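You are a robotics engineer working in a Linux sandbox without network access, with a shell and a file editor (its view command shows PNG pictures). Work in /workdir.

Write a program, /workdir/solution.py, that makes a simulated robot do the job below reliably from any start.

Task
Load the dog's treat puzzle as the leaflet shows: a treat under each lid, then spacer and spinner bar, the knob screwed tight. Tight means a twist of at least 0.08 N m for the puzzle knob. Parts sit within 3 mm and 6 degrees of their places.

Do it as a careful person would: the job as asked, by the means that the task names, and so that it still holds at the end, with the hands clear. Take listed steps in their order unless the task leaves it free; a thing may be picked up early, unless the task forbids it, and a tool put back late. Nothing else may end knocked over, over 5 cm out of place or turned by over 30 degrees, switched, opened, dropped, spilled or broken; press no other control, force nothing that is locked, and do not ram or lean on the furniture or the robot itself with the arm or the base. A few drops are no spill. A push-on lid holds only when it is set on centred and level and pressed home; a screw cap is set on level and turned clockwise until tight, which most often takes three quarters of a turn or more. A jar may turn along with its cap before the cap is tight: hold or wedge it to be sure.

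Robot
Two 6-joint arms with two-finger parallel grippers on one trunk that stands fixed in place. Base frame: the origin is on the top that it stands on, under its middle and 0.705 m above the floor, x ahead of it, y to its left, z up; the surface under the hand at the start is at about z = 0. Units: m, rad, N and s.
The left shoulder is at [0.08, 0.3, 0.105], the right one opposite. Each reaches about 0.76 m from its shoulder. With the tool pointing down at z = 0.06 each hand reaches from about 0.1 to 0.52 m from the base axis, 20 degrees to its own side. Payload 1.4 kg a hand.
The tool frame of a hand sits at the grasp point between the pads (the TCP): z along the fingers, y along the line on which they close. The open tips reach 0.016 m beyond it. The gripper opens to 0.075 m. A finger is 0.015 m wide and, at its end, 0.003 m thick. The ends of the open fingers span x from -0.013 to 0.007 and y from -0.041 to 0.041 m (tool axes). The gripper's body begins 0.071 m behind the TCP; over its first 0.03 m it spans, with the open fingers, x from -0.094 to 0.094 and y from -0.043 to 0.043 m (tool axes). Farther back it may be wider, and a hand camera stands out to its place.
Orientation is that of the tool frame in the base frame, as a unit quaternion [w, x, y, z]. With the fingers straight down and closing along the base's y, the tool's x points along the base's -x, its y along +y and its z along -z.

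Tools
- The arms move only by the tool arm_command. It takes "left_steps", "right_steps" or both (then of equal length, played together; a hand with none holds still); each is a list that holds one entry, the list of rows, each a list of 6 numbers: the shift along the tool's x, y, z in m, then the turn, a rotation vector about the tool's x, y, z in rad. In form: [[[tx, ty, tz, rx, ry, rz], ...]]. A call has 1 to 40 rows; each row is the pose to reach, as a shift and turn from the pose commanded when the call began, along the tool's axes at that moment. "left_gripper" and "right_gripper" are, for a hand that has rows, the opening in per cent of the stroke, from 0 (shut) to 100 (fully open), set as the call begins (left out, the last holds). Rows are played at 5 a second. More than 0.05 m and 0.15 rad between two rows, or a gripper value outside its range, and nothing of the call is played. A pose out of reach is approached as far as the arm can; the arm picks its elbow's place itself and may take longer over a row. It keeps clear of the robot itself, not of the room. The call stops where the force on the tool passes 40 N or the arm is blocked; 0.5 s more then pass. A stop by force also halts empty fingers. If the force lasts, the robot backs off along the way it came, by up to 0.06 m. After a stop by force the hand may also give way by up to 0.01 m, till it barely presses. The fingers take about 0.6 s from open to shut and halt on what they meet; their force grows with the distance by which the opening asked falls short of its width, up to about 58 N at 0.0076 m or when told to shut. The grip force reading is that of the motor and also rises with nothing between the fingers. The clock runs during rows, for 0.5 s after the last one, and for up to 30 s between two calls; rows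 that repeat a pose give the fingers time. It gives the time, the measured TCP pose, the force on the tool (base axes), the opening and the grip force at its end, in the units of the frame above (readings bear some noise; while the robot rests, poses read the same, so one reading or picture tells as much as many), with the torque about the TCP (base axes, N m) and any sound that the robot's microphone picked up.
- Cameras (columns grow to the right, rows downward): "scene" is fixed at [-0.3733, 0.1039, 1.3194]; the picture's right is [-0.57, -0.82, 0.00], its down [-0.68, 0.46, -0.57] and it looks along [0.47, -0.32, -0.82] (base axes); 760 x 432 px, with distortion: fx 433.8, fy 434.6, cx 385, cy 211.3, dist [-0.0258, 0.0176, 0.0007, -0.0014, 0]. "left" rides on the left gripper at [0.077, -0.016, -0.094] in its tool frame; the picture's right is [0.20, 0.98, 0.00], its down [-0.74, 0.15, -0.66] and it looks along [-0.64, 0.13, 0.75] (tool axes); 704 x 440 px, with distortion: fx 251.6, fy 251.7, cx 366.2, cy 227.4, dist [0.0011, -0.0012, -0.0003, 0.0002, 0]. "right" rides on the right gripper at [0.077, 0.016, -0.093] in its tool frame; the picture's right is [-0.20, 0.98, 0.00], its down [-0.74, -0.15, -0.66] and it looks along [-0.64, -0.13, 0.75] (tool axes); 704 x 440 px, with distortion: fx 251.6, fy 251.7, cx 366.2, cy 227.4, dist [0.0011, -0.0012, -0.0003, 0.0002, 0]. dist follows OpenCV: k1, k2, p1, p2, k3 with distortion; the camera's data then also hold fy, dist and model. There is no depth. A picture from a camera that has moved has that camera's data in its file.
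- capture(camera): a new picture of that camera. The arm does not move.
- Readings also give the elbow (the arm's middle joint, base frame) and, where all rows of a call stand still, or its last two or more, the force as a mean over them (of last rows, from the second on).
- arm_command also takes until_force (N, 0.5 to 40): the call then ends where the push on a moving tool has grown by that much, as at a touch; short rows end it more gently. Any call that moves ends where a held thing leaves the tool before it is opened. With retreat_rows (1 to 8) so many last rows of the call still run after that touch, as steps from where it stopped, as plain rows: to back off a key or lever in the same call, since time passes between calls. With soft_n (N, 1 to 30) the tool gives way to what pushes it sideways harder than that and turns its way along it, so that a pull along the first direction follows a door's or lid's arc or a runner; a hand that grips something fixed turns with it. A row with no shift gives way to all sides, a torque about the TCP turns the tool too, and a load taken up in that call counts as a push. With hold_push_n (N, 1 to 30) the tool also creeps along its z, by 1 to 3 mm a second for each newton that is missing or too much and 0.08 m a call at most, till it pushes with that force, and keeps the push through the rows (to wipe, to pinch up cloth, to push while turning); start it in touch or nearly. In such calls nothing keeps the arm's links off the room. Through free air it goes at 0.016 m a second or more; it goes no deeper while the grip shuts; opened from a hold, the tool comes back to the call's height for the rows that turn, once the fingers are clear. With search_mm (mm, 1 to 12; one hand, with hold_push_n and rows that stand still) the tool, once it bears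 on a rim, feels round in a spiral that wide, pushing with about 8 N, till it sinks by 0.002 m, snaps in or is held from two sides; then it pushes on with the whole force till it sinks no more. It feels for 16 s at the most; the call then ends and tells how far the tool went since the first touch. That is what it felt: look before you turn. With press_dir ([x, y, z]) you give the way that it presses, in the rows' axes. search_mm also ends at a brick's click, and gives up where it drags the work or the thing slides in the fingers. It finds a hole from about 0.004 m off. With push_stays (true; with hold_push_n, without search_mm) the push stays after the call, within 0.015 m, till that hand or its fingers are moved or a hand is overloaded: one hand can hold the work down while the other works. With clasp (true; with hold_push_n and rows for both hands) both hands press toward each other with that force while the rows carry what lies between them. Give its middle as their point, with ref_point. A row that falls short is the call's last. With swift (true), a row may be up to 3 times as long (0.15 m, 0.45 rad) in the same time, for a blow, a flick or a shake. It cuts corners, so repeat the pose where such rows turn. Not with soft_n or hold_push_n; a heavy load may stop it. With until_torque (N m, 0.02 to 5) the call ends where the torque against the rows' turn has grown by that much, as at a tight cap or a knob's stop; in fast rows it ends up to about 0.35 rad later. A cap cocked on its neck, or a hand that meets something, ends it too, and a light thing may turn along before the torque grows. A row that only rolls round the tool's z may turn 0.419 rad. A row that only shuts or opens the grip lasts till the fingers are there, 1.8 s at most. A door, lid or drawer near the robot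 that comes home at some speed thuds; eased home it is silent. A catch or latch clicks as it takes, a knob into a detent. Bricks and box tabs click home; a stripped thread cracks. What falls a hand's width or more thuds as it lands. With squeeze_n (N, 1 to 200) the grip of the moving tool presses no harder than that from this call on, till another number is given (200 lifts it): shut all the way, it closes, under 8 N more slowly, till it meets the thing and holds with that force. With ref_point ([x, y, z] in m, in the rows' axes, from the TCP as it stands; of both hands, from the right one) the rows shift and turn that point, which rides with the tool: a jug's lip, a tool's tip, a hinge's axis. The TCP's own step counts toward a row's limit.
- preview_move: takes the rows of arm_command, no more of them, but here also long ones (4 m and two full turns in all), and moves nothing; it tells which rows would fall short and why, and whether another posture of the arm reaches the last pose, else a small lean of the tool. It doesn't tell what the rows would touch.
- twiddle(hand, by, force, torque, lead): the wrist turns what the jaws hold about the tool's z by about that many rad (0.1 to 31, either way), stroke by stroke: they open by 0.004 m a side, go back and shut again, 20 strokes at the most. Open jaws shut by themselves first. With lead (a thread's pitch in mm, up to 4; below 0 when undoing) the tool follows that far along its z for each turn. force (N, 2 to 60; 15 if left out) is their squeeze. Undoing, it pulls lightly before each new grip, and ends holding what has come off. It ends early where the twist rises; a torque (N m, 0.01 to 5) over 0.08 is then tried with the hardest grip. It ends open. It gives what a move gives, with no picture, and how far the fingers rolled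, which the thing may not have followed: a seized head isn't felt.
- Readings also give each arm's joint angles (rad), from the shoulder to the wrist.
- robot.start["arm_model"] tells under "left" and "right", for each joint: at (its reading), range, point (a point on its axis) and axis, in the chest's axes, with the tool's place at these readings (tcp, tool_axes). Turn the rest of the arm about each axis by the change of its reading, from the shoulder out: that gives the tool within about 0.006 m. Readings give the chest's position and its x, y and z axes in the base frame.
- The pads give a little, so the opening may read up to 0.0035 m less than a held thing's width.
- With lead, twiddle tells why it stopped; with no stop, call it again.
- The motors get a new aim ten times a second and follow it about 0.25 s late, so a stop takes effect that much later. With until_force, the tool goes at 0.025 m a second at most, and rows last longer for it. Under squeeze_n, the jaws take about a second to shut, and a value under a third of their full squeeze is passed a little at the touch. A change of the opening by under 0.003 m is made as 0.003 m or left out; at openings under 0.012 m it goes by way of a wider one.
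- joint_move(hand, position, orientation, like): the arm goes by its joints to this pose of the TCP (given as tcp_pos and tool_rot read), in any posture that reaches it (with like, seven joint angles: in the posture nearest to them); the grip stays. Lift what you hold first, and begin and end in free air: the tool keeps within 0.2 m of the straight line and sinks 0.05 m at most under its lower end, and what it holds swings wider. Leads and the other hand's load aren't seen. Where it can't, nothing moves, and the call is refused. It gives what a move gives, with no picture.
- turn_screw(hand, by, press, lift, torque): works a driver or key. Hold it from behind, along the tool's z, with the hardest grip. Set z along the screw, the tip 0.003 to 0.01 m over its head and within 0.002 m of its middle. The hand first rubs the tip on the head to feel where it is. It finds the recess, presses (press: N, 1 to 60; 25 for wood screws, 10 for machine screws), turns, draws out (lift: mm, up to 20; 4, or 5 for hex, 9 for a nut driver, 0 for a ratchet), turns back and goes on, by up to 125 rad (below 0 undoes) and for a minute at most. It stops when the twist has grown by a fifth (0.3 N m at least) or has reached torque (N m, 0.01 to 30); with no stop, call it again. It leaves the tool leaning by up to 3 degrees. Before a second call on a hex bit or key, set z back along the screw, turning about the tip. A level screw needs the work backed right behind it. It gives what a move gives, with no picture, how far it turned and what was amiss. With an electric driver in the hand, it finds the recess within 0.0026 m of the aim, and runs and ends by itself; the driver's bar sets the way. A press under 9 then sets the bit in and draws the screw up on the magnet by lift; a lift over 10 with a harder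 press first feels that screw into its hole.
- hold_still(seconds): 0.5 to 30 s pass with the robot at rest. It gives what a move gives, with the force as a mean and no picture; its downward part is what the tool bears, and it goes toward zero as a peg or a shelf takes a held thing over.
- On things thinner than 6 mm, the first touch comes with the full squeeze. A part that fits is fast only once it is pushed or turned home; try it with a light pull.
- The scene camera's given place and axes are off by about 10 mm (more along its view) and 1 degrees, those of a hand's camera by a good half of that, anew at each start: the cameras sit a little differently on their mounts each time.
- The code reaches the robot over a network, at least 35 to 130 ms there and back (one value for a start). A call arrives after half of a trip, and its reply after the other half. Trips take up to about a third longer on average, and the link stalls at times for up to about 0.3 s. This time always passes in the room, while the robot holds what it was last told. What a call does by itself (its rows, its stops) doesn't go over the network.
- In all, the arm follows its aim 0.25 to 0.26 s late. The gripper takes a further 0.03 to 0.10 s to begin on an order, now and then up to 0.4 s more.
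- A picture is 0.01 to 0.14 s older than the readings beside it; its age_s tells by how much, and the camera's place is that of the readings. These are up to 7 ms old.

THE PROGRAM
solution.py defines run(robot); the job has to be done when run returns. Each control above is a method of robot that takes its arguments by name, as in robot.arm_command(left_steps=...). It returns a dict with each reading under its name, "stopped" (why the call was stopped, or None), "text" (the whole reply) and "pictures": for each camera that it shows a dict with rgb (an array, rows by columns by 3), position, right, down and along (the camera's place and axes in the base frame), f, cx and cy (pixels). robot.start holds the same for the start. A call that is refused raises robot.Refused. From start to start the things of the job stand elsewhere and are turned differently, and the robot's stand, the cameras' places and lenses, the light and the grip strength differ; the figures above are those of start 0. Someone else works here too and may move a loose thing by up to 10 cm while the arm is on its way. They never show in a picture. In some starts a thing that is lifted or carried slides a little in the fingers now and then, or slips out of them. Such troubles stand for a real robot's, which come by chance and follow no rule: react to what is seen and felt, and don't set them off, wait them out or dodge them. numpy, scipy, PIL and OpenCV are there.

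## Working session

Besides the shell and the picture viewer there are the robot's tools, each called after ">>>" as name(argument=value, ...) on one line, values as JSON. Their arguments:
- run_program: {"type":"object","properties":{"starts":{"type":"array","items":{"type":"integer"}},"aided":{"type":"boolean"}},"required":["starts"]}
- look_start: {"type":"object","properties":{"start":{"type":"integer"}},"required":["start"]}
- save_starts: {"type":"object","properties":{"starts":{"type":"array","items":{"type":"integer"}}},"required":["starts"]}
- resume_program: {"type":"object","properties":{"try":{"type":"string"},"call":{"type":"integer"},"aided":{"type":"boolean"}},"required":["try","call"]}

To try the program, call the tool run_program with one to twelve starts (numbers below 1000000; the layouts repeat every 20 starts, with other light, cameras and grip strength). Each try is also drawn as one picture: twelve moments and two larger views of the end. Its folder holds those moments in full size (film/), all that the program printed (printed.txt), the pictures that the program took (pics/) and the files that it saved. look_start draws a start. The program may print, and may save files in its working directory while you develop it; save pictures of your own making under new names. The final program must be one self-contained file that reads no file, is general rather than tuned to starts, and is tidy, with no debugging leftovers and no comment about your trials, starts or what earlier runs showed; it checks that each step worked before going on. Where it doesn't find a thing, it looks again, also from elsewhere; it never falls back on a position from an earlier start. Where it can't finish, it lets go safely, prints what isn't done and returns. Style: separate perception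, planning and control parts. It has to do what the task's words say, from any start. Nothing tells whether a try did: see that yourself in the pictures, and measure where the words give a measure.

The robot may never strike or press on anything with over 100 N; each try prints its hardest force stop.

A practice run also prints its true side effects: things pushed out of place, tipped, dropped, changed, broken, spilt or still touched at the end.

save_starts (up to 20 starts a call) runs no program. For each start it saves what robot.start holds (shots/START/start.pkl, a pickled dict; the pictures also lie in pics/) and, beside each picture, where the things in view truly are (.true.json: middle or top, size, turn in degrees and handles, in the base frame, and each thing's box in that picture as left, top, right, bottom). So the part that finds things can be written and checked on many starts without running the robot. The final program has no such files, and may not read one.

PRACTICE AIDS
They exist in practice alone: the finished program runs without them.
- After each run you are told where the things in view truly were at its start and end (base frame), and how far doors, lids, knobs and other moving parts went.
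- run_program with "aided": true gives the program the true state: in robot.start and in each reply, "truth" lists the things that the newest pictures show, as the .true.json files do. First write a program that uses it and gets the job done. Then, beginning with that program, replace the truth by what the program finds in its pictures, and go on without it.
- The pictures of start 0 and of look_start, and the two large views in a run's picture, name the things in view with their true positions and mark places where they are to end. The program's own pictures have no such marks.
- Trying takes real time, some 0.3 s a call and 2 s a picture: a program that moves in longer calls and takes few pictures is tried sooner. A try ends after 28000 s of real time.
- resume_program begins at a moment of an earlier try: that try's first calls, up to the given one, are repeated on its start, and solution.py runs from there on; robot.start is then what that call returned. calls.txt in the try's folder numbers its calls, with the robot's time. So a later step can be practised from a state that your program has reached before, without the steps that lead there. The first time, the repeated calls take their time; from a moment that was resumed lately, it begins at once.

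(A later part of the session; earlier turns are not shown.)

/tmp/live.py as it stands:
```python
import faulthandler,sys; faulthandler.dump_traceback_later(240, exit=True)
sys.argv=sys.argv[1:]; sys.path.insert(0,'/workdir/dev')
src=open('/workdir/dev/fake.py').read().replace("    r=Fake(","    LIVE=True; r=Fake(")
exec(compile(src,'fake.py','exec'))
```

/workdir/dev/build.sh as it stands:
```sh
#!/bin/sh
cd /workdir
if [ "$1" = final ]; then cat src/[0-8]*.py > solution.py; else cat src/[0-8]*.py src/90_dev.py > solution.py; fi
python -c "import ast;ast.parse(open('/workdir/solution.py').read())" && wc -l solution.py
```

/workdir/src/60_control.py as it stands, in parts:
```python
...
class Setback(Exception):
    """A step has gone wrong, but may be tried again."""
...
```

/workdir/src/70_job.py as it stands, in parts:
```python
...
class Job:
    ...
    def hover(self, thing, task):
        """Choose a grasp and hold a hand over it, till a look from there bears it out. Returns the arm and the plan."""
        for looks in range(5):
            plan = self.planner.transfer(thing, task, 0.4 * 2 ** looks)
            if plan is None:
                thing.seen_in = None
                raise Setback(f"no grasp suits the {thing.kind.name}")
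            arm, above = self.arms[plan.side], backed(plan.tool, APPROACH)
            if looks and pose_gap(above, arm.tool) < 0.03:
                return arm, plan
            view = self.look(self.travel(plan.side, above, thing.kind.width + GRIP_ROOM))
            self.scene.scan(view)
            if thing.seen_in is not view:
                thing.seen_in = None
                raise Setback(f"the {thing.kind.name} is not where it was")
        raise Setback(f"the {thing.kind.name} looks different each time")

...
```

```bash
cd /workdir && sed -n 71,100p /tmp/f11.txt | cut -c1-150; sed -n 1,66p src/37_search.py
```

```text
138 215s   DROPPING triangular lid [336.3 74.3 121.1]
140 217s SETBACK dropped on purpose
140 217s   recover
141 218s   grip w 0.0 f 5.0
145 222s   measured triangular lid sup 0.05 share 0.71 [1.7 -0.4 2.4] [0.8 1.3 -2.9] err [28.8 -68.1 30.9] yaw [-28.3] tilt 2/0
145 222s   in place triangular lid False
145 222s   look_at [363.4 3.4 46.0] 0.17
148 226s   measured triangular lid sup 0.03 share 0.50 [1.0 1.0 -0.4] [0.2 -1.7 -0.5] err [28.1 -66.7 28.2] yaw [-25.9] tilt 2/0
148 226s   in place triangular lid False
148 226s   look_at [363.4 3.4 46.0] 0.20
152 235s   measured triangular lid sup 0.03 share 0.73 [0.1 -1.3 0.2] [0.4 -0.5 1.6] err [27.1 -69.1 28.7] yaw [-23.8] tilt 1/0
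152 235s   in place triangular lid False
152 235s   look_at [336.8 72.9 18.0] 0.17
155 243s   plan ('right', 3.1, 'lean', '[12.0]', '') [336.6 72.2 18.1] ev 0.78 err [0.2 1.0 0.6] yaw [0.4] tilt 0/0
158 252s SETBACK the triangular lid is not where it was
158 252s   recover
162 257s   measured triangular lid sup 0.05 share 0.51 [-1.4 -2.3 -2.8] [-1.0 -4.0 -0.8] err [25.5 -70.3 25.7] yaw [-26.2] tilt 4/0
162 257s   in place triangular lid False
162 257s   look_at [363.3 3.2 46.1] 0.17
165 261s   measured triangular lid sup 0.02 share 0.73 [-0.4 0.7 -1.0] [1.7 -1.1 1.3] err [26.5 -67.2 27.6] yaw [-24.1] tilt 2/0
165 261s   in place triangular lid False
165 261s   look_at [363.2 3.3 46.1] 0.20
168 272s   measured triangular lid sup 0.07 share 0.82 [-1.5 -1.7 3.2] [-1.2 -4.7 2.7] err [25.4 -69.6 31.8] yaw [-22.7] tilt 5/0
168 272s   in place triangular lid False
168 272s   look_at [336.6 72.2 18.1] 0.19
170 274s   plan ('right', 2.9, 'lean', '[12.0]', '') [337.6 72.9 18.1] ev 0.80 err [1.3 1.7 0.6] yaw [0.2] tilt 0/0
174 287s SETBACK the triangular lid is not where it was
174 287s   recover
178 292s   measured triangular lid sup 0.04 share 0.63 [-1.2 -2.6 -2.0] [0.3 -3.3 -1.0] err [25.7 -70.5 26.6] yaw [-26.5] tilt 3/0
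178 292s   in place triangular lid False


# ----------------------------------------------------------------------------
# Perception: searching a picture for a thing
# ----------------------------------------------------------------------------

class Plan:
    """A picture laid out on a level plane, as if seen from above."""

    def __init__(self, view, height, cell, reach=0.45, allowed=None, own=None):
        ticks = np.arange(-reach, reach, cell)
        points = np.stack(np.meshgrid(view.eye[0] + ticks, view.eye[1] + ticks, [height]), axis=-1)[:, :, 0]
        pixels = view.project(points)
        seen = view.frames(pixels) & (gap_xy(points, view.eye) < min(reach, 2.6 * (view.eye[2] - height)))
        column, row = np.where(seen[..., None], pixels, 0).astype(int).transpose(2, 0, 1)
        seen &= view.open_pixels(own)[row, column]
        if allowed:
            seen[seen] = allowed(points[seen])
        left, top, width, depth = cv2.boundingRect(seen.astype(np.uint8))
        window = np.s_[max(top - 8, 0):top + depth + 8, max(left - 8, 0):left + width + 8]
        self.cell, self.points, self.seen = cell, points[window], seen[window]
        self.tones = view.colours(pixels[window])

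    def stamp(self, outlines, yaw, half):
        """A mask of the outlines (in metres) turned by yaw, on a square of cells round the origin."""
        mask = np.zeros((2 * half + 1, 2 * half + 1), np.uint8)
        for outline in outlines:
            corners = outline @ turn_z(yaw)[:2, :2].T / self.cell + half
            cv2.fillConvexPoly(mask, np.round(corners * 16).astype(np.int32), 1, shift=4)
        return mask.astype(np.float32)

    def peaks(self, scores, yaws, radius, count):
        """The best local maxima of a stack of score maps: (score, place, yaw)."""
        best = scores.max(axis=0)
        top = cv2.dilate(best, np.ones((2 * int(radius / self.cell) + 1,) * 2, np.uint8))
        rows, columns = np.nonzero((best >= top) & (best > 0))
        order = np.argsort(-best[rows, columns])[:count]
        return [(best[r, c], self.points[r, c], yaws[scores[:, r, c].argmax()])
                for r, c in zip(rows[order], columns[order])]


def guess_puzzle(view):
    """Poses at which the puzzle's top would cover its colour in the picture, the likeliest first."""
    plan = Plan(view, PUZZLE_HEIGHT, 6 * MM, reach=0.55)
    beech = ((BEECH.likeness(plan.tones) - 0.5) * plan.seen).astype(np.float32)
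    holes = [(middle + ring(*outline)) * MM for middle, *outline in WELLS.values()]
    yaws, scores = np.radians(np.arange(-90, 90, 6)), []
    for yaw in yaws:
        stamp = (2 * plan.stamp([oblong(0.1, 0.12)], yaw, 36) - plan.stamp([oblong(0.135, 0.155)], yaw, 36)
                 - 2 * plan.stamp(holes, yaw, 36))
        scores.append(cv2.filter2D(beech, -1, stamp, borderType=cv2.BORDER_CONSTANT))
    return [pose(turn_z(yaw + flip), place) for _, place, yaw in plan.peaks(np.array(scores), yaws, 0.03, 3)
            for flip in (0.0, np.pi)]


def guess_parts(plan, kind, count):
    """Patches of the kind's size and colour that stand out from what is round them: (place, yaw)."""
    colour, (saturation, hue) = kind.shape.solids[0].colour, kind.paint
    shade = plan.tones[..., 0] - np.clip(plan.tones[..., 0], *colour.lightness)
    tint = plan.tones[..., 1:] @ turn_z(np.radians(hue))[:2, :2] - [saturation, 0.0]
    near = plan.seen / (1.0 + (shade / 10.0) ** 2 + (tint[..., 0] / 18.0) ** 2 + (tint[..., 1] / 10.0) ** 2)
    near, like = near.astype(np.float32), (plan.seen * colour.likeness(plan.tones)).astype(np.float32)
    radii = np.linalg.norm(kind.patch, axis=1)
    yaws = [0.0] if len(kind.patch) > 4 else np.arange(0.0, np.pi - 0.01, min(0.4, 0.012 / radii[0]))
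    half, scores = int((radii[0] + 0.016) / plan.cell), []
    for yaw in yaws:
```

```bash
cd /workdir && python - <<'E'
def sub(f, a, b):
    s = open(f).read(); assert s.count(a) == 1, (f, a, s.count(a)); open(f, 'w').write(s.replace(a, b))
sub('src/70_job.py','''                thing.seen_in = None
                raise Setback(f"the {thing.kind.name} is not where it was")
''','''                thing.seen_in = None
                self.planner.barred.append((plan.side, plan.tool))
                raise Setback(f"the {thing.kind.name} is not where it was")
''')
E
dev/build.sh && rm -rf /tmp/src_run12 && cp -r src /tmp/src_run12; (timeout 500 python dev/fake.py 11 > /tmp/f11.txt 2>&1 &  timeout 500 python dev/fake.py 9 > /tmp/f9.txt 2>&1; wait); tail -n 4 /tmp/f11.txt /tmp/f9.txt | cut -c1-500; grep -h "SETBACK\|DROPP" /tmp/fake11/trace.txt /tmp/fake9/trace.txt | grep -v torque
```

```text
2413 solution.py
==> /tmp/f11.txt <==
Stopped: no spinner bar is to be found. Not done: spinner bar, knob.
END 945 s, compute 103 s, 5 setbacks, 3 pecks
sim 945 s, compute 103 s, calls 525, pics 206, real 204
round lid [-48.83  61.35  10.5 ] yaw -103; treat [-49.97  60.31 -19.8 ] yaw -1; square lid [-49.53 -62.99  10.5 ] yaw 90; treat [-51.86 -61.45 -19.8 ] yaw 90; triangular lid [46.28 61.01 10.5 ] yaw 120; treat [ 49.1  -62.42 -19.8 ] yaw -0; hexagonal lid [ 48.74 -61.42  10.5 ] yaw -120; treat [ 44.18  62.66 -19.8 ] yaw 90; spacer [ 0.17  0.47 19.1 ] yaw -17; spinner bar [-1.59 -0.81 67.  ] yaw -90; knob [ 206. -406.  -19.] yaw -61; 
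==> /tmp/f9.txt <==
138 217s   DROPPING triangular lid [336.3 74.3 121.1]
140 219s SETBACK dropped on purpose
158 255s SETBACK the triangular lid is not where it was
255 403s SETBACK the round lid is not in its place
362 562s SETBACK the spinner bar has left its place
372 582s SETBACK the spinner bar is not where it wasgrep: /tmp/fake9/trace.txt: No such file or directory
```

```bash
cd /workdir && python -u /tmp/live.py x 9 > /tmp/f9.txt 2>&1; grep -n "DROPP\|SETBACK\|TASK" /tmp/f9.txt | cut -c1-120 | tail -12; awk '/DROPPING/{p++} p==2' /tmp/f9.txt | head -40 | cut -c1-150
```

```text
67:131 218s == TASK advance triangular lid
73:144 250s   DROPPING triangular lid [380.6 -138.4 119.0]
74:146 252s SETBACK dropped on purpose
87:160 276s SETBACK the triangular lid is not where it was
101:177 313s SETBACK no grasp suits the triangular lid
113:189 347s SETBACK no grasp suits the triangular lid
124:198 367s SETBACK no grasp suits the triangular lid
136:208 387s SETBACK no grasp suits the triangular lid
149:222 423s SETBACK no grasp suits the triangular lid
160:231 444s SETBACK no grasp suits the triangular lid
172:241 462s SETBACK no grasp suits the triangular lid
191:266 520s SETBACK no grasp suits the triangular lid
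```

```bash
cd /workdir && sed -n 73,112p /tmp/f9.txt | grep -v "measured\|in place" | cut -c1-150; grep "surveyed" /tmp/f9.txt
```

```text
144 250s   DROPPING triangular lid [380.6 -138.4 119.0]
146 252s SETBACK dropped on purpose
146 252s   recover
147 253s   grip w 0.0 f 5.0
151 257s   look_at [362.4 -198.6 46.1] 0.17
154 261s   look_at [362.4 -198.4 46.0] 0.20
156 264s   look_at [382.9 -132.5 27.0] 0.17
158 269s   plan ('right', 2.3, 'lean', '[9.3]', '') [381.5 -134.4 28.2] ev 0.58 err [-2.0 3.8 10.7] yaw [-3.5] tilt 21/0
160 276s SETBACK the triangular lid is not where it was
160 276s   recover
164 280s   look_at [362.5 -198.4 46.1] 0.17
168 289s   look_at [362.4 -198.3 46.1] 0.20
170 293s   look_at [381.5 -134.4 28.2] 0.19
172 298s   look_at [381.5 -134.4 28.2] 0.21
174 303s   look_at [381.5 -134.4 28.2] 0.21
177 313s   plan None [383.2 -135.7 18.6] ev 0.64 err [-0.3 2.5 1.1] yaw [-0.3] tilt 0/0
177 313s SETBACK no grasp suits the triangular lid
177 313s   recover
181 319s   look_at [362.4 -198.4 46.1] 0.17
184 333s   look_at [362.4 -198.4 46.1] 0.20
186 337s   look_at [383.4 -137.0 18.3] 0.21
189 347s   plan None [382.3 -137.9 18.0] ev 0.71 err [-1.2 0.4 0.5] yaw [0.2] tilt 0/0
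 31  59s surveyed puzzle [317.2 -260.6 36.6] [-0.2] true [np.float64(0.317), np.float64(-0.26)] 0
```

>>> run_program(starts=[48,49,51,52,55,56,57,59,20,23,27,33], aided=true)

```text
start 48: the program ran to its end; ended at 683 s after 412 calls; force stops 0; side effects: none; picture: runs/012_start48/film.png
truly, at the start (base frame, m): round lid middle [0.397, 0.13, 0.027], turned -90.0 degrees; dog treat middle [0.17, -0.545, 0.009], turned 69.0 degrees; square lid middle [0.312, 0.254, 0.027], turned -26.0 degrees; dog treat middle [0.268, -0.342, 0.009], turned 178.0 degrees; triangular lid middle [0.207, 0.136, 0.027], turned 128.0 degrees; dog treat middle [0.367, -0.425, 0.018], turned 2.0 degrees; hexagonal lid middle [0.397, 0.24, 0.027], turned -78.0 degrees; dog treat middle [0.316, -0.399, 0.018], turned -88.0 degrees; wooden spacer middle [0.345, -0.515, 0.027], turned 148.0 degrees; spinner bar middle [0.49, 0.239, 0.017], turned -112.0 degrees; puzzle knob middle [0.34, -0.584, 0.017], turned -16.0 degrees; puzzle lid board middle [0.377, 0.185, 0.005], turned -90.0 degrees; treat puzzle middle [0.317, -0.16, 0.049], turned -90.0 degrees; puzzle leaflet middle [0.537, -0.16, 0.133], turned -90.0 degrees; dog treat board middle [0.377, -0.505, 0.005], turned -90.0 degrees; coffee pad middle [0.4, -0.725, 0.018], turned 0.0 degrees
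truly, at the end (base frame, m): round lid middle [0.267, -0.098, 0.047], turned -73.0 degrees; square lid middle [0.268, -0.222, 0.047], turned -90.0 degrees; triangular lid middle [0.358, -0.107, 0.047], turned 150.0 degrees; hexagonal lid middle [0.367, -0.223, 0.047], turned -150.0 degrees; wooden spacer middle [0.317, -0.16, 0.055], turned -143.0 degrees; spinner bar middle [0.317, -0.16, 0.081], turned -90.0 degrees; puzzle knob middle [0.433, -0.216, 0.013], turned 79.0 degrees; dog treat board middle [0.377, -0.505, 0.005], turned -90.0 degrees; treat puzzle middle [0.317, -0.16, 0.049], turned -90.0 degrees; puzzle lid board middle [0.377, 0.185, 0.005], turned -90.0 degrees; puzzle leaflet middle [0.537, -0.16, 0.133], turned -90.0 degrees; coffee pad middle [0.4, -0.725, 0.006], turned 0.0 degrees
truly, parts that move: coffee mill drawer slides from 0 (shut) to 75 (open) mm: 0 at the start, 0 to 0 on the way, 0 at the end
Stopped: no knob is to be found. Not done: knob.
END 683 s, compute 72 s, 3 setbacks, 0 pecks

start 49: the program ran to its end; ended at 850 s after 419 calls; force stops 0; side effects: none; picture: runs/012_start49/film.png
truly, at the start (base frame, m): round lid middle [0.397, 0.03, 0.027], turned -90.0 degrees; dog treat middle [0.191, -0.577, 0.01], turned 168.0 degrees; square lid middle [0.075, 0.076, 0.018], turned -111.0 degrees; dog treat middle [0.144, -0.453, 0.009], turned -94.0 degrees; triangular lid middle [0.229, 0.154, 0.027], turned 165.0 degrees; dog treat middle [0.32, -0.454, 0.009], turned 61.0 degrees; hexagonal lid middle [0.369, 0.156, 0.027], turned -164.0 degrees; dog treat middle [0.366, -0.573, 0.018], turned -127.0 degrees; wooden spacer middle [0.364, -0.426, 0.018], turned -121.0 degrees; spinner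 bar middle [0.534, 0.172, 0.017], turned 167.0 degrees; puzzle knob middle [0.359, -0.672, 0.017], turned -126.0 degrees; treat puzzle middle [0.317, -0.26, 0.049], turned -90.0 degrees; puzzle leaflet middle [0.537, -0.26, 0.133], turned -90.0 degrees; puzzle lid board middle [0.377, 0.085, 0.005], turned -90.0 degrees; dog treat board middle [0.377, -0.605, 0.005], turned -90.0 degrees
truly, at the end (base frame, m): round lid middle [0.416, 0.031, 0.027], turned -91.0 degrees; dog treat middle [0.358, -0.197, 0.017], turned -29.0 degrees; square lid middle [0.075, 0.076, 0.018], turned -111.0 degrees; dog treat middle [0.266, -0.198, 0.016], turned -89.0 degrees; triangular lid middle [0.395, -0.102, 0.011], turned -104.0 degrees; dog treat middle [0.268, -0.322, 0.016], turned 91.0 degrees; hexagonal lid middle [0.367, -0.322, 0.047], turned 150.0 degrees; wooden spacer middle [0.364, -0.426, 0.018], turned -121.0 degrees; spinner bar middle [0.534, 0.172, 0.017], turned 167.0 degrees; puzzle knob middle [0.359, -0.672, 0.017], turned -126.0 degrees; treat puzzle middle [0.317, -0.26, 0.049], turned -90.0 degrees; dog treat board middle [0.377, -0.605, 0.005], turned -90.0 degrees; puzzle leaflet middle [0.538, -0.261, 0.133], turned -90.0 degrees; puzzle lid board middle [0.377, 0.085, 0.005], turned -90.0 degrees
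truly, parts that move: coffee mill drawer slides from 0 (shut) to 75 (open) mm: 0 at the start, 0 to 0 on the way, 0 at the end
Stopped: no triangular lid is to be found. Not done: triangular lid, square lid, round lid, spacer, spinner bar, knob.
END 850 s, compute 116 s, 10 setbacks, 0 pecks

start 51: the program ran to its end; ended at 872 s after 493 calls; force stops 1, the hardest at 40 N; side effects: none; picture: runs/012_start51/film.png
truly, at the start (base frame, m): round lid middle [0.396, 0.248, 0.027], turned -88.0 degrees; dog treat middle [0.294, -0.497, 0.018], turned -116.0 degrees; square lid middle [0.223, 0.354, 0.027], turned -116.0 degrees; dog treat middle [0.259, -0.472, 0.018], turned 85.0 degrees; dog treat middle [0.303, -0.314, 0.018], turned -47.0 degrees; hexagonal lid middle [0.357, 0.37, 0.027], turned -91.0 degrees; dog treat middle [0.363, -0.24, 0.009], turned 85.0 degrees; wooden spacer middle [0.334, -0.414, 0.027], turned -76.0 degrees; spinner bar middle [0.53, 0.278, 0.017], turned -99.0 degrees; puzzle knob middle [0.523, -0.466, 0.017], turned -61.0 degrees; puzzle lid board middle [0.374, 0.302, 0.005], turned -88.0 degrees; dog treat board middle [0.374, -0.415, 0.005], turned -92.0 degrees; coffee pad middle [0.4, -0.625, 0.018], turned 0.0 degrees; coffee pad middle [0.4, -0.625, 0.006], turned 0.0 degrees; coffee mill middle [0.29, -0.72, 0.083], turned -90.0 degrees; coffee mill drawer middle [0.268, -0.72, 0.032], slid to 0.0 (shut 0.0, open 0.075)
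truly, at the end (base frame, m): round lid middle [0.268, 0.003, 0.047], turned -135.0 degrees; square lid middle [0.267, -0.122, 0.047], turned 89.0 degrees; triangular lid middle [0.373, 0.001, 0.047], turned -90.0 degrees; hexagonal lid middle [0.367, -0.123, 0.047], turned 150.0 degrees; wooden spacer middle [0.318, -0.06, 0.055], turned -9.0 degrees; spinner bar middle [0.317, -0.061, 0.081], turned -90.0 degrees; puzzle knob middle [0.318, -0.06, 0.093], turned 41.0 degrees; dog treat board middle [0.374, -0.415, 0.005], turned -92.0 degrees; puzzle lid board middle [0.374, 0.302, 0.005], turned -88.0 degrees; coffee pad middle [0.4, -0.625, 0.018], turned 0.0 degrees; coffee pad middle [0.4, -0.625, 0.006], turned 0.0 degrees; treat puzzle middle [0.318, -0.06, 0.049], turned -90.0 degrees; coffee mill middle [0.29, -0.72, 0.083], turned -90.0 degrees; coffee mill drawer middle [0.268, -0.72, 0.032], slid to 0.0 (shut 0.0, open 0.075); teal gym shorts middle [0.07, -0.733, 0.035], its own corners (two of the hem, then the upper outer ends) [[0.119, -0.744, 0.001], [0.114, -0.627, 0.001], [0.003, -0.614, 0.005], [-0.02, -0.762, 0.002]], the middle of its top edge [0.049, -0.656, 0.001], 18% lying open; coffee mill crank middle [0.29, -0.787, 0.198], turned to 0.0 degrees (shut 0.0, open 360.0)
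truly, parts that move: coffee mill drawer slides from 0 (shut) to 75 (open) mm: 0 at the start, 0 to 0 on the way, 0 at the end; coffee mill crank turns from 0 (shut) to 360 (open) degrees: 0 at the start, 0 to 0 on the way, 0 at the end
END 872 s, compute 66 s, 5 setbacks, 0 pecks

start 52: the program ran to its end; ended at 862 s after 480 calls; force stops 0; side effects: none; picture: runs/012_start52/film.png
truly, at the start (base frame, m): round lid middle [0.391, 0.145, 0.027], turned -92.0 degrees; dog treat middle [0.252, -0.576, 0.018], turned -121.0 degrees; square lid middle [0.072, 0.136, 0.018], turned -1.0 degrees; dog treat middle [0.191, -0.532, 0.01], turned -116.0 degrees; triangular lid middle [0.263, 0.161, 0.027], turned 166.0 degrees; dog treat middle [0.349, -0.411, 0.018], turned 15.0 degrees; hexagonal lid middle [0.418, 0.32, 0.027], turned 29.0 degrees; dog treat middle [0.385, -0.516, 0.018], turned 81.0 degrees; wooden spacer middle [0.307, -0.501, 0.027], turned 157.0 degrees; spinner bar middle [0.522, 0.218, 0.017], turned 85.0 degrees; puzzle knob middle [0.466, -0.61, 0.017], turned 100.0 degrees; puzzle lid board middle [0.374, 0.201, 0.005], turned -92.0 degrees; dog treat board middle [0.377, -0.505, 0.005], turned -90.0 degrees; needle valve middle [0.07, -0.41, -0.138], turned -90.0 degrees; coffee pad middle [0.4, -0.725, 0.018], turned 0.0 degrees; brass nut middle [0.155, -0.457, -0.18], turned -90.0 degrees
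truly, at the end (base frame, m): round lid middle [0.266, -0.098, 0.047], turned -79.0 degrees; square lid middle [0.267, -0.222, 0.047], turned 0.0 degrees; triangular lid middle [0.358, -0.107, 0.047], turned 150.0 degrees; hexagonal lid middle [0.366, -0.223, 0.047], turned -30.0 degrees; wooden spacer middle [0.317, -0.16, 0.055], turned -124.0 degrees; spinner bar middle [0.316, -0.161, 0.081], turned 89.0 degrees; puzzle knob middle [0.317, -0.16, 0.093], turned 161.0 degrees; dog treat board middle [0.377, -0.505, 0.005], turned -90.0 degrees; treat puzzle middle [0.317, -0.16, 0.049], turned -90.0 degrees; puzzle lid board middle [0.374, 0.201, 0.005], turned -92.0 degrees; needle valve middle [0.07, -0.41, -0.138], turned -90.0 degrees; brass nut middle [0.155, -0.457, -0.18], turned -90.0 degrees; tower parts board middle [0.195, -0.485, -0.182], turned -90.0 degrees; stemmed filter middle [0.095, -0.28, -0.155], turned -90.0 degrees; puzzle leaflet middle [0.537, -0.16, 0.133], turned -90.0 degrees; glassware board middle [0.195, -0.22, -0.192], turned -90.0 degrees
truly, parts that move: coffee mill drawer slides from 0 (shut) to 75 (open) mm: 0 at the start, 0 to 0 on the way, 0 at the end
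END 862 s, compute 68 s, 2 setbacks, 0 pecks

start 55: the program ran to its end; ended at 689 s after 394 calls; force stops 0; side effects: none; picture: runs/012_start55/film.png
truly, at the start (base frame, m): round lid middle [0.375, 0.146, 0.027], turned -94.0 degrees; dog treat middle [0.199, -0.534, 0.015], turned 43.0 degrees; square lid middle [0.285, 0.182, 0.027], turned -86.0 degrees; dog treat middle [0.253, -0.471, 0.018], turned -118.0 degrees; triangular lid middle [0.16, 0.217, 0.02], turned 49.0 degrees; dog treat middle [0.476, -0.519, 0.018], turned 160.0 degrees; hexagonal lid middle [0.352, 0.321, 0.027], turned 172.0 degrees; dog treat middle [0.3, -0.33, 0.009], turned 174.0 degrees; wooden spacer middle [0.36, -0.328, 0.018], turned 21.0 degrees; spinner bar middle [0.467, 0.164, 0.017], turned -94.0 degrees; puzzle knob middle [0.376, -0.602, 0.017], turned 179.0 degrees; puzzle lid board middle [0.359, 0.202, 0.005], turned -94.0 degrees; dog treat board middle [0.377, -0.505, 0.005], turned -90.0 degrees; coffee pad middle [0.4, -0.725, 0.018], turned 0.0 degrees; coffee pad middle [0.4, -0.725, 0.006], turned 0.0 degrees; coffee mill middle [0.29, -0.82, 0.083], turned -90.0 degrees
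truly, at the end (base frame, m): round lid middle [0.375, 0.147, 0.027], turned -94.0 degrees; triangular lid middle [0.392, 0.068, 0.011], turned -91.0 degrees; dog treat middle [0.265, -0.097, 0.016], turned -180.0 degrees; hexagonal lid middle [0.367, -0.222, 0.047], turned 90.0 degrees; dog treat middle [0.266, -0.222, 0.016], turned -179.0 degrees; wooden spacer middle [0.36, -0.328, 0.018], turned 21.0 degrees; spinner bar middle [0.468, 0.166, 0.017], turned -94.0 degrees; puzzle knob middle [0.376, -0.602, 0.017], turned 179.0 degrees; dog treat board middle [0.377, -0.505, 0.005], turned -90.0 degrees; puzzle lid board middle [0.359, 0.204, 0.005], turned -94.0 degrees; treat puzzle middle [0.317, -0.16, 0.049], turned -90.0 degrees; puzzle leaflet middle [0.537, -0.16, 0.133], turned -90.0 degrees; coffee pad middle [0.4, -0.725, 0.018], turned 0.0 degrees; coffee pad middle [0.4, -0.725, 0.006], turned 0.0 degrees
truly, parts that move: coffee mill drawer slides from 0 (shut) to 75 (open) mm: 0 at the start, 0 to 0 on the way, 0 at the end; coffee mill crank turns from 0 (shut) to 360 (open) degrees: 0 at the start, 0 to 0 on the way, 0 at the end
Stopped: no triangular lid is to be found. Not done: triangular lid, square lid, round lid, spacer, spinner bar, knob.
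END 689 s, compute 96 s, 9 setbacks, 0 pecks

start 56: the program ran to its end; ended at 906 s after 552 calls; force stops 0; side effects: none; picture: runs/012_start56/film.png
truly, at the start (base frame, m): round lid middle [0.347, 0.13, 0.027], turned -90.0 degrees; dog treat middle [0.133, -0.538, 0.01], turned -76.0 degrees; square lid middle [0.237, 0.276, 0.027], turned -94.0 degrees; dog treat middle [0.183, -0.343, 0.009], turned -166.0 degrees; triangular lid middle [0.146, 0.187, 0.024], turned -17.0 degrees; dog treat middle [0.322, -0.417, 0.018], turned -113.0 degrees; hexagonal lid middle [0.353, 0.272, 0.027], turned 173.0 degrees; dog treat middle [0.289, -0.47, 0.018], turned 87.0 degrees; wooden spacer middle [0.278, -0.326, 0.018], turned -75.0 degrees; spinner bar middle [0.456, 0.22, 0.017], turned 71.0 degrees; puzzle knob middle [0.419, -0.594, 0.017], turned -14.0 degrees; dog treat board middle [0.327, -0.505, 0.005], turned -90.0 degrees; puzzle lid board middle [0.327, 0.185, 0.005], turned -90.0 degrees; coffee pad middle [0.35, -0.725, 0.018], turned 0.0 degrees; coffee pad middle [0.35, -0.725, 0.006], turned 0.0 degrees; coffee mill middle [0.24, -0.82, 0.083], turned -90.0 degrees
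truly, at the end (base frame, m): round lid middle [0.217, -0.098, 0.047], turned -120.0 degrees; square lid middle [0.217, -0.222, 0.047], turned 180.0 degrees; triangular lid middle [0.307, -0.089, 0.047], turned 30.0 degrees; hexagonal lid middle [0.317, -0.222, 0.047], turned 90.0 degrees; spinner bar middle [0.267, -0.161, 0.081], turned -90.0 degrees; puzzle knob middle [0.267, -0.16, 0.093], turned 70.0 degrees; dog treat board middle [0.327, -0.505, 0.005], turned -90.0 degrees; treat puzzle middle [0.267, -0.16, 0.049], turned -90.0 degrees; puzzle lid board middle [0.327, 0.185, 0.005], turned -90.0 degrees; puzzle leaflet middle [0.487, -0.16, 0.133], turned -90.0 degrees; coffee pad middle [0.35, -0.725, 0.018], turned 0.0 degrees; coffee pad middle [0.35, -0.725, 0.006], turned 0.0 degrees
truly, parts that move: coffee mill drawer slides from 0 (shut) to 75 (open) mm: 0 at the start, 0 to 0 on the way, 0 at the end
END 906 s, compute 66 s, 2 setbacks, 1 pecks

start 57: the program ran to its end; ended at 891 s after 484 calls; force stops 1, the hardest at 40 N; side effects: none; picture: runs/012_start57/film.png
truly, at the start (base frame, m): round lid middle [0.396, 0.235, 0.027], turned -92.0 degrees; dog treat middle [0.274, -0.37, 0.018], turned -35.0 degrees; square lid middle [0.192, 0.374, 0.022], turned -102.0 degrees; dog treat middle [0.214, -0.303, 0.018], turned 133.0 degrees; triangular lid middle [0.277, 0.281, 0.027], turned 31.0 degrees; dog treat middle [0.364, -0.323, 0.018], turned -66.0 degrees; hexagonal lid middle [0.357, 0.413, 0.027], turned 81.0 degrees; dog treat middle [0.322, -0.25, 0.009], turned 92.0 degrees; wooden spacer middle [0.319, -0.354, 0.027], turned -103.0 degrees; spinner bar middle [0.531, 0.229, 0.017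], turned -31.0 degrees; puzzle knob middle [0.509, -0.458, 0.017], turned -107.0 degrees; puzzle lid board middle [0.378, 0.291, 0.005], turned -92.0 degrees; dog treat board middle [0.377, -0.405, 0.005], turned -90.0 degrees; treat puzzle middle [0.317, -0.06, 0.049], turned -90.0 degrees; puzzle leaflet middle [0.537, -0.06, 0.133], turned -90.0 degrees; coffee pad middle [0.4, -0.625, 0.018], turned 0.0 degrees
truly, at the end (base frame, m): round lid middle [0.268, 0.003, 0.047], turned -137.0 degrees; square lid middle [0.268, -0.122, 0.047], turned -1.0 degrees; triangular lid middle [0.358, 0.011, 0.047], turned 30.0 degrees; hexagonal lid middle [0.367, -0.122, 0.047], turned 30.0 degrees; wooden spacer middle [0.318, -0.06, 0.055], turned -37.0 degrees; spinner bar middle [0.318, -0.06, 0.081], turned -91.0 degrees; puzzle knob middle [0.318, -0.06, 0.093], turned 129.0 degrees; dog treat board middle [0.377, -0.405, 0.005], turned -90.0 degrees; puzzle lid board middle [0.378, 0.291, 0.005], turned -92.0 degrees; coffee pad middle [0.4, -0.625, 0.018], turned 0.0 degrees; treat puzzle middle [0.318, -0.06, 0.049], turned -90.0 degrees; coffee mill middle [0.29, -0.72, 0.083], turned -90.0 degrees; coffee mill drawer middle [0.268, -0.72, 0.032], slid to 0.0 (shut 0.0, open 0.075); teal gym shorts middle [0.07, -0.733, 0.035], its own corners (two of the hem, then the upper outer ends) [[0.119, -0.744, 0.001], [0.114, -0.627, 0.001], [0.003, -0.614, 0.005], [-0.02, -0.762, 0.002]], the middle of its top edge [0.049, -0.656, 0.001], 18% lying open; coffee mill crank middle [0.29, -0.787, 0.198], turned to 0.0 degrees (shut 0.0, open 360.0); coffee dripper middle [0.507, -0.678, 0.159], turned 170.0 degrees
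truly, parts that move: coffee mill crank turns from 0 (shut) to 360 (open) degrees: 0 at the start, 0 to 0 on the way, 0 at the end; coffee mill drawer slides from 0 (shut) to 75 (open) mm: 0 at the start, 0 to 0 on the way, 0 at the end
END 891 s, compute 71 s, 6 setbacks, 1 pecks

start 59: the program ran to its end; ended at 642 s after 347 calls; force stops 0; side effects: none; picture: runs/012_start59/film.png
truly, at the start (base frame, m): round lid middle [0.395, 0.234, 0.027], turned -91.0 degrees; dog treat middle [0.276, -0.427, 0.018], turned 153.0 degrees; square lid middle [0.247, 0.369, 0.027], turned -44.0 degrees; dog treat middle [0.13, -0.258, 0.009], turned -115.0 degrees; triangular lid middle [0.262, 0.273, 0.027], turned 0.0 degrees; dog treat middle [0.534, -0.416, 0.018], turned -173.0 degrees; hexagonal lid middle [0.456, 0.38, 0.027], turned -23.0 degrees; dog treat middle [0.357, -0.259, 0.01], turned -118.0 degrees; wooden spacer middle [0.294, -0.283, 0.027], turned 116.0 degrees; spinner bar middle [0.523, 0.249, 0.017], turned 171.0 degrees; puzzle knob middle [0.481, -0.52, 0.017], turned 63.0 degrees; puzzle lid board middle [0.376, 0.289, 0.005], turned -91.0 degrees; dog treat board middle [0.377, -0.405, 0.005], turned -90.0 degrees; coffee pad middle [0.4, -0.625, 0.018], turned 0.0 degrees; coffee pad middle [0.4, -0.625, 0.006], turned 0.0 degrees; coffee mill middle [0.29, -0.72, 0.083], turned -90.0 degrees
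truly, at the end (base frame, m): square lid middle [0.247, 0.369, 0.027], turned -44.0 degrees; dog treat middle [0.267, 0.001, 0.016], turned 0.0 degrees; dog treat middle [0.363, 0.002, 0.016], turned 178.0 degrees; hexagonal lid middle [0.367, -0.122, 0.047], turned -90.0 degrees; dog treat middle [0.265, -0.123, 0.017], turned 152.0 degrees; wooden spacer middle [0.294, -0.283, 0.027], turned 116.0 degrees; puzzle knob middle [0.481, -0.52, 0.017], turned 63.0 degrees; dog treat board middle [0.377, -0.405, 0.005], turned -90.0 degrees; puzzle lid board middle [0.376, 0.29, 0.005], turned -91.0 degrees; coffee pad middle [0.4, -0.625, 0.018], turned 0.0 degrees; coffee pad middle [0.4, -0.625, 0.006], turned 0.0 degrees; treat puzzle middle [0.317, -0.06, 0.049], turned -90.0 degrees; coffee mill middle [0.29, -0.72, 0.083], turned -90.0 degrees; coffee mill drawer middle [0.268, -0.72, 0.032], slid to 0.0 (shut 0.0, open 0.075); teal gym shorts middle [0.07, -0.733, 0.035], its own corners (two of the hem, then the upper outer ends) [[0.119, -0.744, 0.001], [0.114, -0.627, 0.001], [0.003, -0.614, 0.005], [-0.02, -0.762, 0.002]], the middle of its top edge [0.049, -0.656, 0.001], 18% lying open; coffee mill crank middle [0.29, -0.787, 0.198], turned to 0.0 degrees (shut 0.0, open 360.0)
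truly, parts that move: coffee mill crank turns from 0 (shut) to 360 (open) degrees: 0 at the start, 0 to 0 on the way, 0 at the end; coffee mill drawer slides from 0 (shut) to 75 (open) mm: 0 at the start, 0 to 0 on the way, 0 at the end
Stopped: no triangular lid is to be found. Not done: triangular lid, square lid, round lid, spacer, spinner bar, knob.
END 642 s, compute 94 s, 7 setbacks, 0 pecks

start 20: the program ran to its end; ended at 441 s after 238 calls; force stops 0; side effects: none; picture: runs/012_start20/film.png
truly, at the start (base frame, m): round lid middle [0.397, 0.13, 0.027], turned -90.0 degrees; dog treat middle [0.235, -0.508, 0.018], turned 61.0 degrees; square lid middle [0.317, 0.244, 0.027], turned -150.0 degrees; dog treat middle [0.227, -0.44, 0.018], turned -28.0 degrees; triangular lid middle [0.179, 0.157, 0.02], turned 121.0 degrees; dog treat middle [0.334, -0.457, 0.018], turned -71.0 degrees; hexagonal lid middle [0.559, 0.229, 0.023], turned 75.0 degrees; dog treat middle [0.371, -0.414, 0.018], turned -144.0 degrees; wooden spacer middle [0.364, -0.329, 0.018], turned 50.0 degrees; spinner bar middle [0.463, 0.309, 0.017], turned 108.0 degrees; puzzle knob middle [0.354, -0.627, 0.017], turned -78.0 degrees; puzzle lid board middle [0.377, 0.185, 0.005], turned -90.0 degrees; treat puzzle middle [0.317, -0.16, 0.049], turned -90.0 degrees; puzzle leaflet middle [0.537, -0.16, 0.133], turned -90.0 degrees; dog treat board middle [0.377, -0.505, 0.005], turned -90.0 degrees; coffee pad middle [0.4, -0.725, 0.018], turned 0.0 degrees
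truly, at the end (base frame, m): round lid middle [0.397, 0.13, 0.027], turned -90.0 degrees; square lid middle [0.317, 0.244, 0.027], turned -150.0 degrees; dog treat middle [0.268, -0.099, 0.016], turned 89.0 degrees; triangular lid middle [0.357, -0.015, 0.011], turned -43.0 degrees; dog treat middle [0.364, -0.097, 0.016], turned 0.0 degrees; hexagonal lid middle [0.367, -0.223, 0.047], turned -30.0 degrees; dog treat middle [0.266, -0.222, 0.016], turned -91.0 degrees; wooden spacer middle [0.364, -0.329, 0.018], turned 50.0 degrees; spinner bar middle [0.463, 0.309, 0.017], turned 108.0 degrees; puzzle knob middle [0.354, -0.627, 0.017], turned -78.0 degrees; dog treat board middle [0.377, -0.505, 0.005], turned -90.0 degrees; treat puzzle middle [0.318, -0.16, 0.049], turned -90.0 degrees; puzzle lid board middle [0.377, 0.185, 0.005], turned -90.0 degrees; puzzle leaflet middle [0.537, -0.16, 0.133], turned -90.0 degrees; coffee pad middle [0.4, -0.725, 0.018], turned 0.0 degrees; coffee pad middle [0.4, -0.725, 0.006], turned 0.0 degrees
truly, parts that move: coffee mill drawer slides from 0 (shut) to 75 (open) mm: 0 at the start, 0 to 0 on the way, 0 at the end
Stopped: no triangular lid is to be found. Not done: triangular lid, square lid, round lid, spacer, spinner bar, knob.
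END 441 s, compute 57 s, 1 setbacks, 0 pecks

start 23: the program ran to its end; ended at 1073 s after 570 calls; force stops 0; side effects: none; picture: runs/012_start23/film.png
truly, at the start (base frame, m): round lid middle [0.397, 0.03, 0.027], turned -90.0 degrees; dog treat middle [0.196, -0.52, 0.014], turned 141.0 degrees; square lid middle [0.276, 0.072, 0.027], turned 60.0 degrees; dog treat middle [0.254, -0.619, 0.018], turned -78.0 degrees; triangular lid middle [0.177, 0.082, 0.019], turned 142.0 degrees; dog treat middle [0.354, -0.428, 0.009], turned 48.0 degrees; hexagonal lid middle [0.427, 0.223, 0.023], turned 165.0 degrees; dog treat middle [0.351, -0.553, 0.018], turned 34.0 degrees; wooden spacer middle [0.37, -0.607, 0.027], turned 117.0 degrees; spinner bar middle [0.542, 0.05, 0.017], turned 144.0 degrees; puzzle knob middle [0.454, -0.7, 0.017], turned 37.0 degrees; puzzle lid board middle [0.377, 0.085, 0.005], turned -90.0 degrees; dog treat board middle [0.377, -0.605, 0.005], turned -90.0 degrees; treat puzzle middle [0.317, -0.26, 0.049], turned -90.0 degrees; coffee pad middle [0.4, -0.825, 0.018], turned 0.0 degrees; coffee pad middle [0.4, -0.825, 0.006], turned 0.0 degrees
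truly, at the end (base frame, m): round lid middle [0.267, -0.198, 0.047], turned -117.0 degrees; square lid middle [0.268, -0.322, 0.047], turned 0.0 degrees; triangular lid middle [0.358, -0.189, 0.047], turned 30.0 degrees; hexagonal lid middle [0.367, -0.323, 0.047], turned -30.0 degrees; wooden spacer middle [0.318, -0.26, 0.055], turned 169.0 degrees; spinner bar middle [0.318, -0.26, 0.081], turned -90.0 degrees; puzzle knob middle [0.317, -0.26, 0.093], turned -171.0 degrees; treat puzzle middle [0.317, -0.26, 0.049], turned -90.0 degrees; dog treat board middle [0.377, -0.605, 0.005], turned -90.0 degrees; puzzle leaflet middle [0.537, -0.26, 0.133], turned -90.0 degrees; puzzle lid board middle [0.377, 0.085, 0.005], turned -90.0 degrees
truly, parts that move: coffee mill drawer slides from 0 (shut) to 75 (open) mm: 0 at the start, 0 to 0 on the way, 0 at the end
END 1073 s, compute 93 s, 3 setbacks, 1 pecks

start 27: the program ran to its end; ended at 395 s after 221 calls; force stops 0; side effects: none; picture: runs/012_start27/film.png
truly, at the start (base frame, m): round lid middle [0.397, 0.23, 0.027], turned -90.0 degrees; dog treat middle [0.146, -0.243, 0.009], turned -108.0 degrees; square lid middle [0.191, 0.335, 0.022], turned 93.0 degrees; dog treat middle [0.238, -0.386, 0.018], turned 23.0 degrees; triangular lid middle [0.28, 0.261, 0.027], turned 119.0 degrees; dog treat middle [0.31, -0.349, 0.018], turned -113.0 degrees; hexagonal lid middle [0.38, 0.425, 0.022], turned -27.0 degrees; dog treat middle [0.33, -0.239, 0.009], turned 100.0 degrees; wooden spacer middle [0.362, -0.398, 0.027], turned 18.0 degrees; spinner bar middle [0.535, 0.343, 0.017], turned -75.0 degrees; puzzle knob middle [0.504, -0.436, 0.017], turned -165.0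 degrees; puzzle lid board middle [0.377, 0.285, 0.005], turned -90.0 degrees; dog treat board middle [0.377, -0.405, 0.005], turned -90.0 degrees; treat puzzle middle [0.317, -0.06, 0.049], turned -90.0 degrees; puzzle leaflet middle [0.537, -0.06, 0.133], turned -90.0 degrees; coffee pad middle [0.4, -0.625, 0.018], turned 0.0 degrees
truly, at the end (base frame, m): round lid middle [0.397, 0.23, 0.027], turned -90.0 degrees; square lid middle [0.191, 0.335, 0.022], turned 92.0 degrees; dog treat middle [0.36, 0.001, 0.016], turned 90.0 degrees; dog treat middle [0.264, -0.122, 0.016], turned -89.0 degrees; hexagonal lid middle [0.367, -0.122, 0.047], turned -151.0 degrees; wooden spacer middle [0.362, -0.398, 0.027], turned 18.0 degrees; spinner bar middle [0.535, 0.343, 0.017], turned -75.0 degrees; puzzle knob middle [0.504, -0.436, 0.017], turned -165.0 degrees; dog treat board middle [0.377, -0.405, 0.005], turned -90.0 degrees; puzzle lid board middle [0.377, 0.285, 0.005], turned -90.0 degrees; coffee pad middle [0.4, -0.625, 0.018], turned 0.0 degrees; coffee pad middle [0.4, -0.625, 0.006], turned 0.0 degrees; treat puzzle middle [0.317, -0.06, 0.049], turned -90.0 degrees; coffee mill middle [0.29, -0.72, 0.083], turned -90.0 degrees; coffee mill drawer middle [0.268, -0.72, 0.032], slid to 0.0 (shut 0.0, open 0.075); teal gym shorts middle [0.07, -0.733, 0.035], its own corners (two of the hem, then the upper outer ends) [[0.119, -0.744, 0.001], [0.114, -0.627, 0.001], [0.003, -0.614, 0.005], [-0.02, -0.762, 0.002]], the middle of its top edge [0.049, -0.656, 0.001], 18% lying open
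truly, parts that move: coffee mill drawer slides from 0 (shut) to 75 (open) mm: 0 at the start, 0 to 0 on the way, 0 at the end; coffee mill crank turns from 0 (shut) to 360 (open) degrees: 0 at the start, 0 to 0 on the way, 0 at the end
Stopped: no triangular lid is to be found. Not done: triangular lid, square lid, round lid, spacer, spinner bar, knob.
END 395 s, compute 49 s, 1 setbacks, 0 pecks

start 33: the program ran to its end; ended at 1215 s after 598 calls; force stops 0; side effects: none; picture: runs/012_start33/film.png
truly, at the start (base frame, m): round lid middle [0.334, 0.388, 0.027], turned -92.0 degrees; dog treat middle [0.177, -0.272, 0.018], turned -90.0 degrees; square lid middle [0.044, 0.456, 0.018], turned -75.0 degrees; dog treat middle [0.206, -0.21, 0.018], turned 176.0 degrees; triangular lid middle [0.241, 0.422, 0.027], turned 179.0 degrees; dog treat middle [0.249, -0.079, 0.009], turned 73.0 degrees; hexagonal lid middle [0.493, 0.373, 0.024], turned -172.0 degrees; dog treat middle [0.292, -0.116, 0.01], turned -25.0 degrees; wooden spacer middle [0.321, -0.236, 0.027], turned 29.0 degrees; spinner bar middle [0.452, 0.455, 0.017], turned 12.0 degrees; puzzle knob middle [0.272, -0.376, 0.017], turned -170.0 degrees; dog treat board middle [0.327, -0.255, 0.005], turned -90.0 degrees; coffee pad middle [0.35, -0.475, 0.018], turned 0.0 degrees; coffee pad middle [0.35, -0.475, 0.006], turned 0.0 degrees; coffee dripper middle [0.457, -0.528, 0.159], turned 170.0 degrees; puzzle lid board middle [0.315, 0.444, 0.005], turned -92.0 degrees
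truly, at the end (base frame, m): round lid middle [0.217, 0.153, 0.047], turned -167.0 degrees; square lid middle [0.217, 0.028, 0.047], turned 180.0 degrees; triangular lid middle [0.323, 0.152, 0.047], turned -90.0 degrees; hexagonal lid middle [0.316, 0.028, 0.047], turned 150.0 degrees; wooden spacer middle [0.267, 0.09, 0.055], turned 72.0 degrees; spinner bar middle [0.267, 0.09, 0.081], turned 151.0 degrees; puzzle knob middle [0.266, 0.09, 0.092], turned -86.0 degrees; puzzle lid board middle [0.315, 0.444, 0.005], turned -92.0 degrees; coffee pad middle [0.35, -0.475, 0.018], turned 0.0 degrees; coffee mill middle [0.24, -0.57, 0.083], turned -90.0 degrees; coffee pad middle [0.35, -0.475, 0.006], turned 0.0 degrees; dog treat board middle [0.327, -0.255, 0.005], turned -90.0 degrees; coffee mill drawer middle [0.218, -0.57, 0.032], slid to 0.0 (shut 0.0, open 0.075); coffee mill crank middle [0.24, -0.637, 0.198], turned to 0.0 degrees (shut 0.0, open 360.0); coffee dripper middle [0.457, -0.528, 0.159], turned 170.0 degrees; coffee carafe middle [0.454, -0.527, 0.058], turned 170.0 degrees
truly, parts that move: coffee mill drawer slides from 0 (shut) to 75 (open) mm: 0 at the start, 0 to 0 on the way, 0 at the end; coffee mill crank turns from 0 (shut) to 360 (open) degrees: 0 at the start, 0 to 0 on the way, 0 at the end
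Stopped: the knob does not get tight. Not done: knob.
END 1215 s, compute 81 s, 5 setbacks, 0 pecks
```

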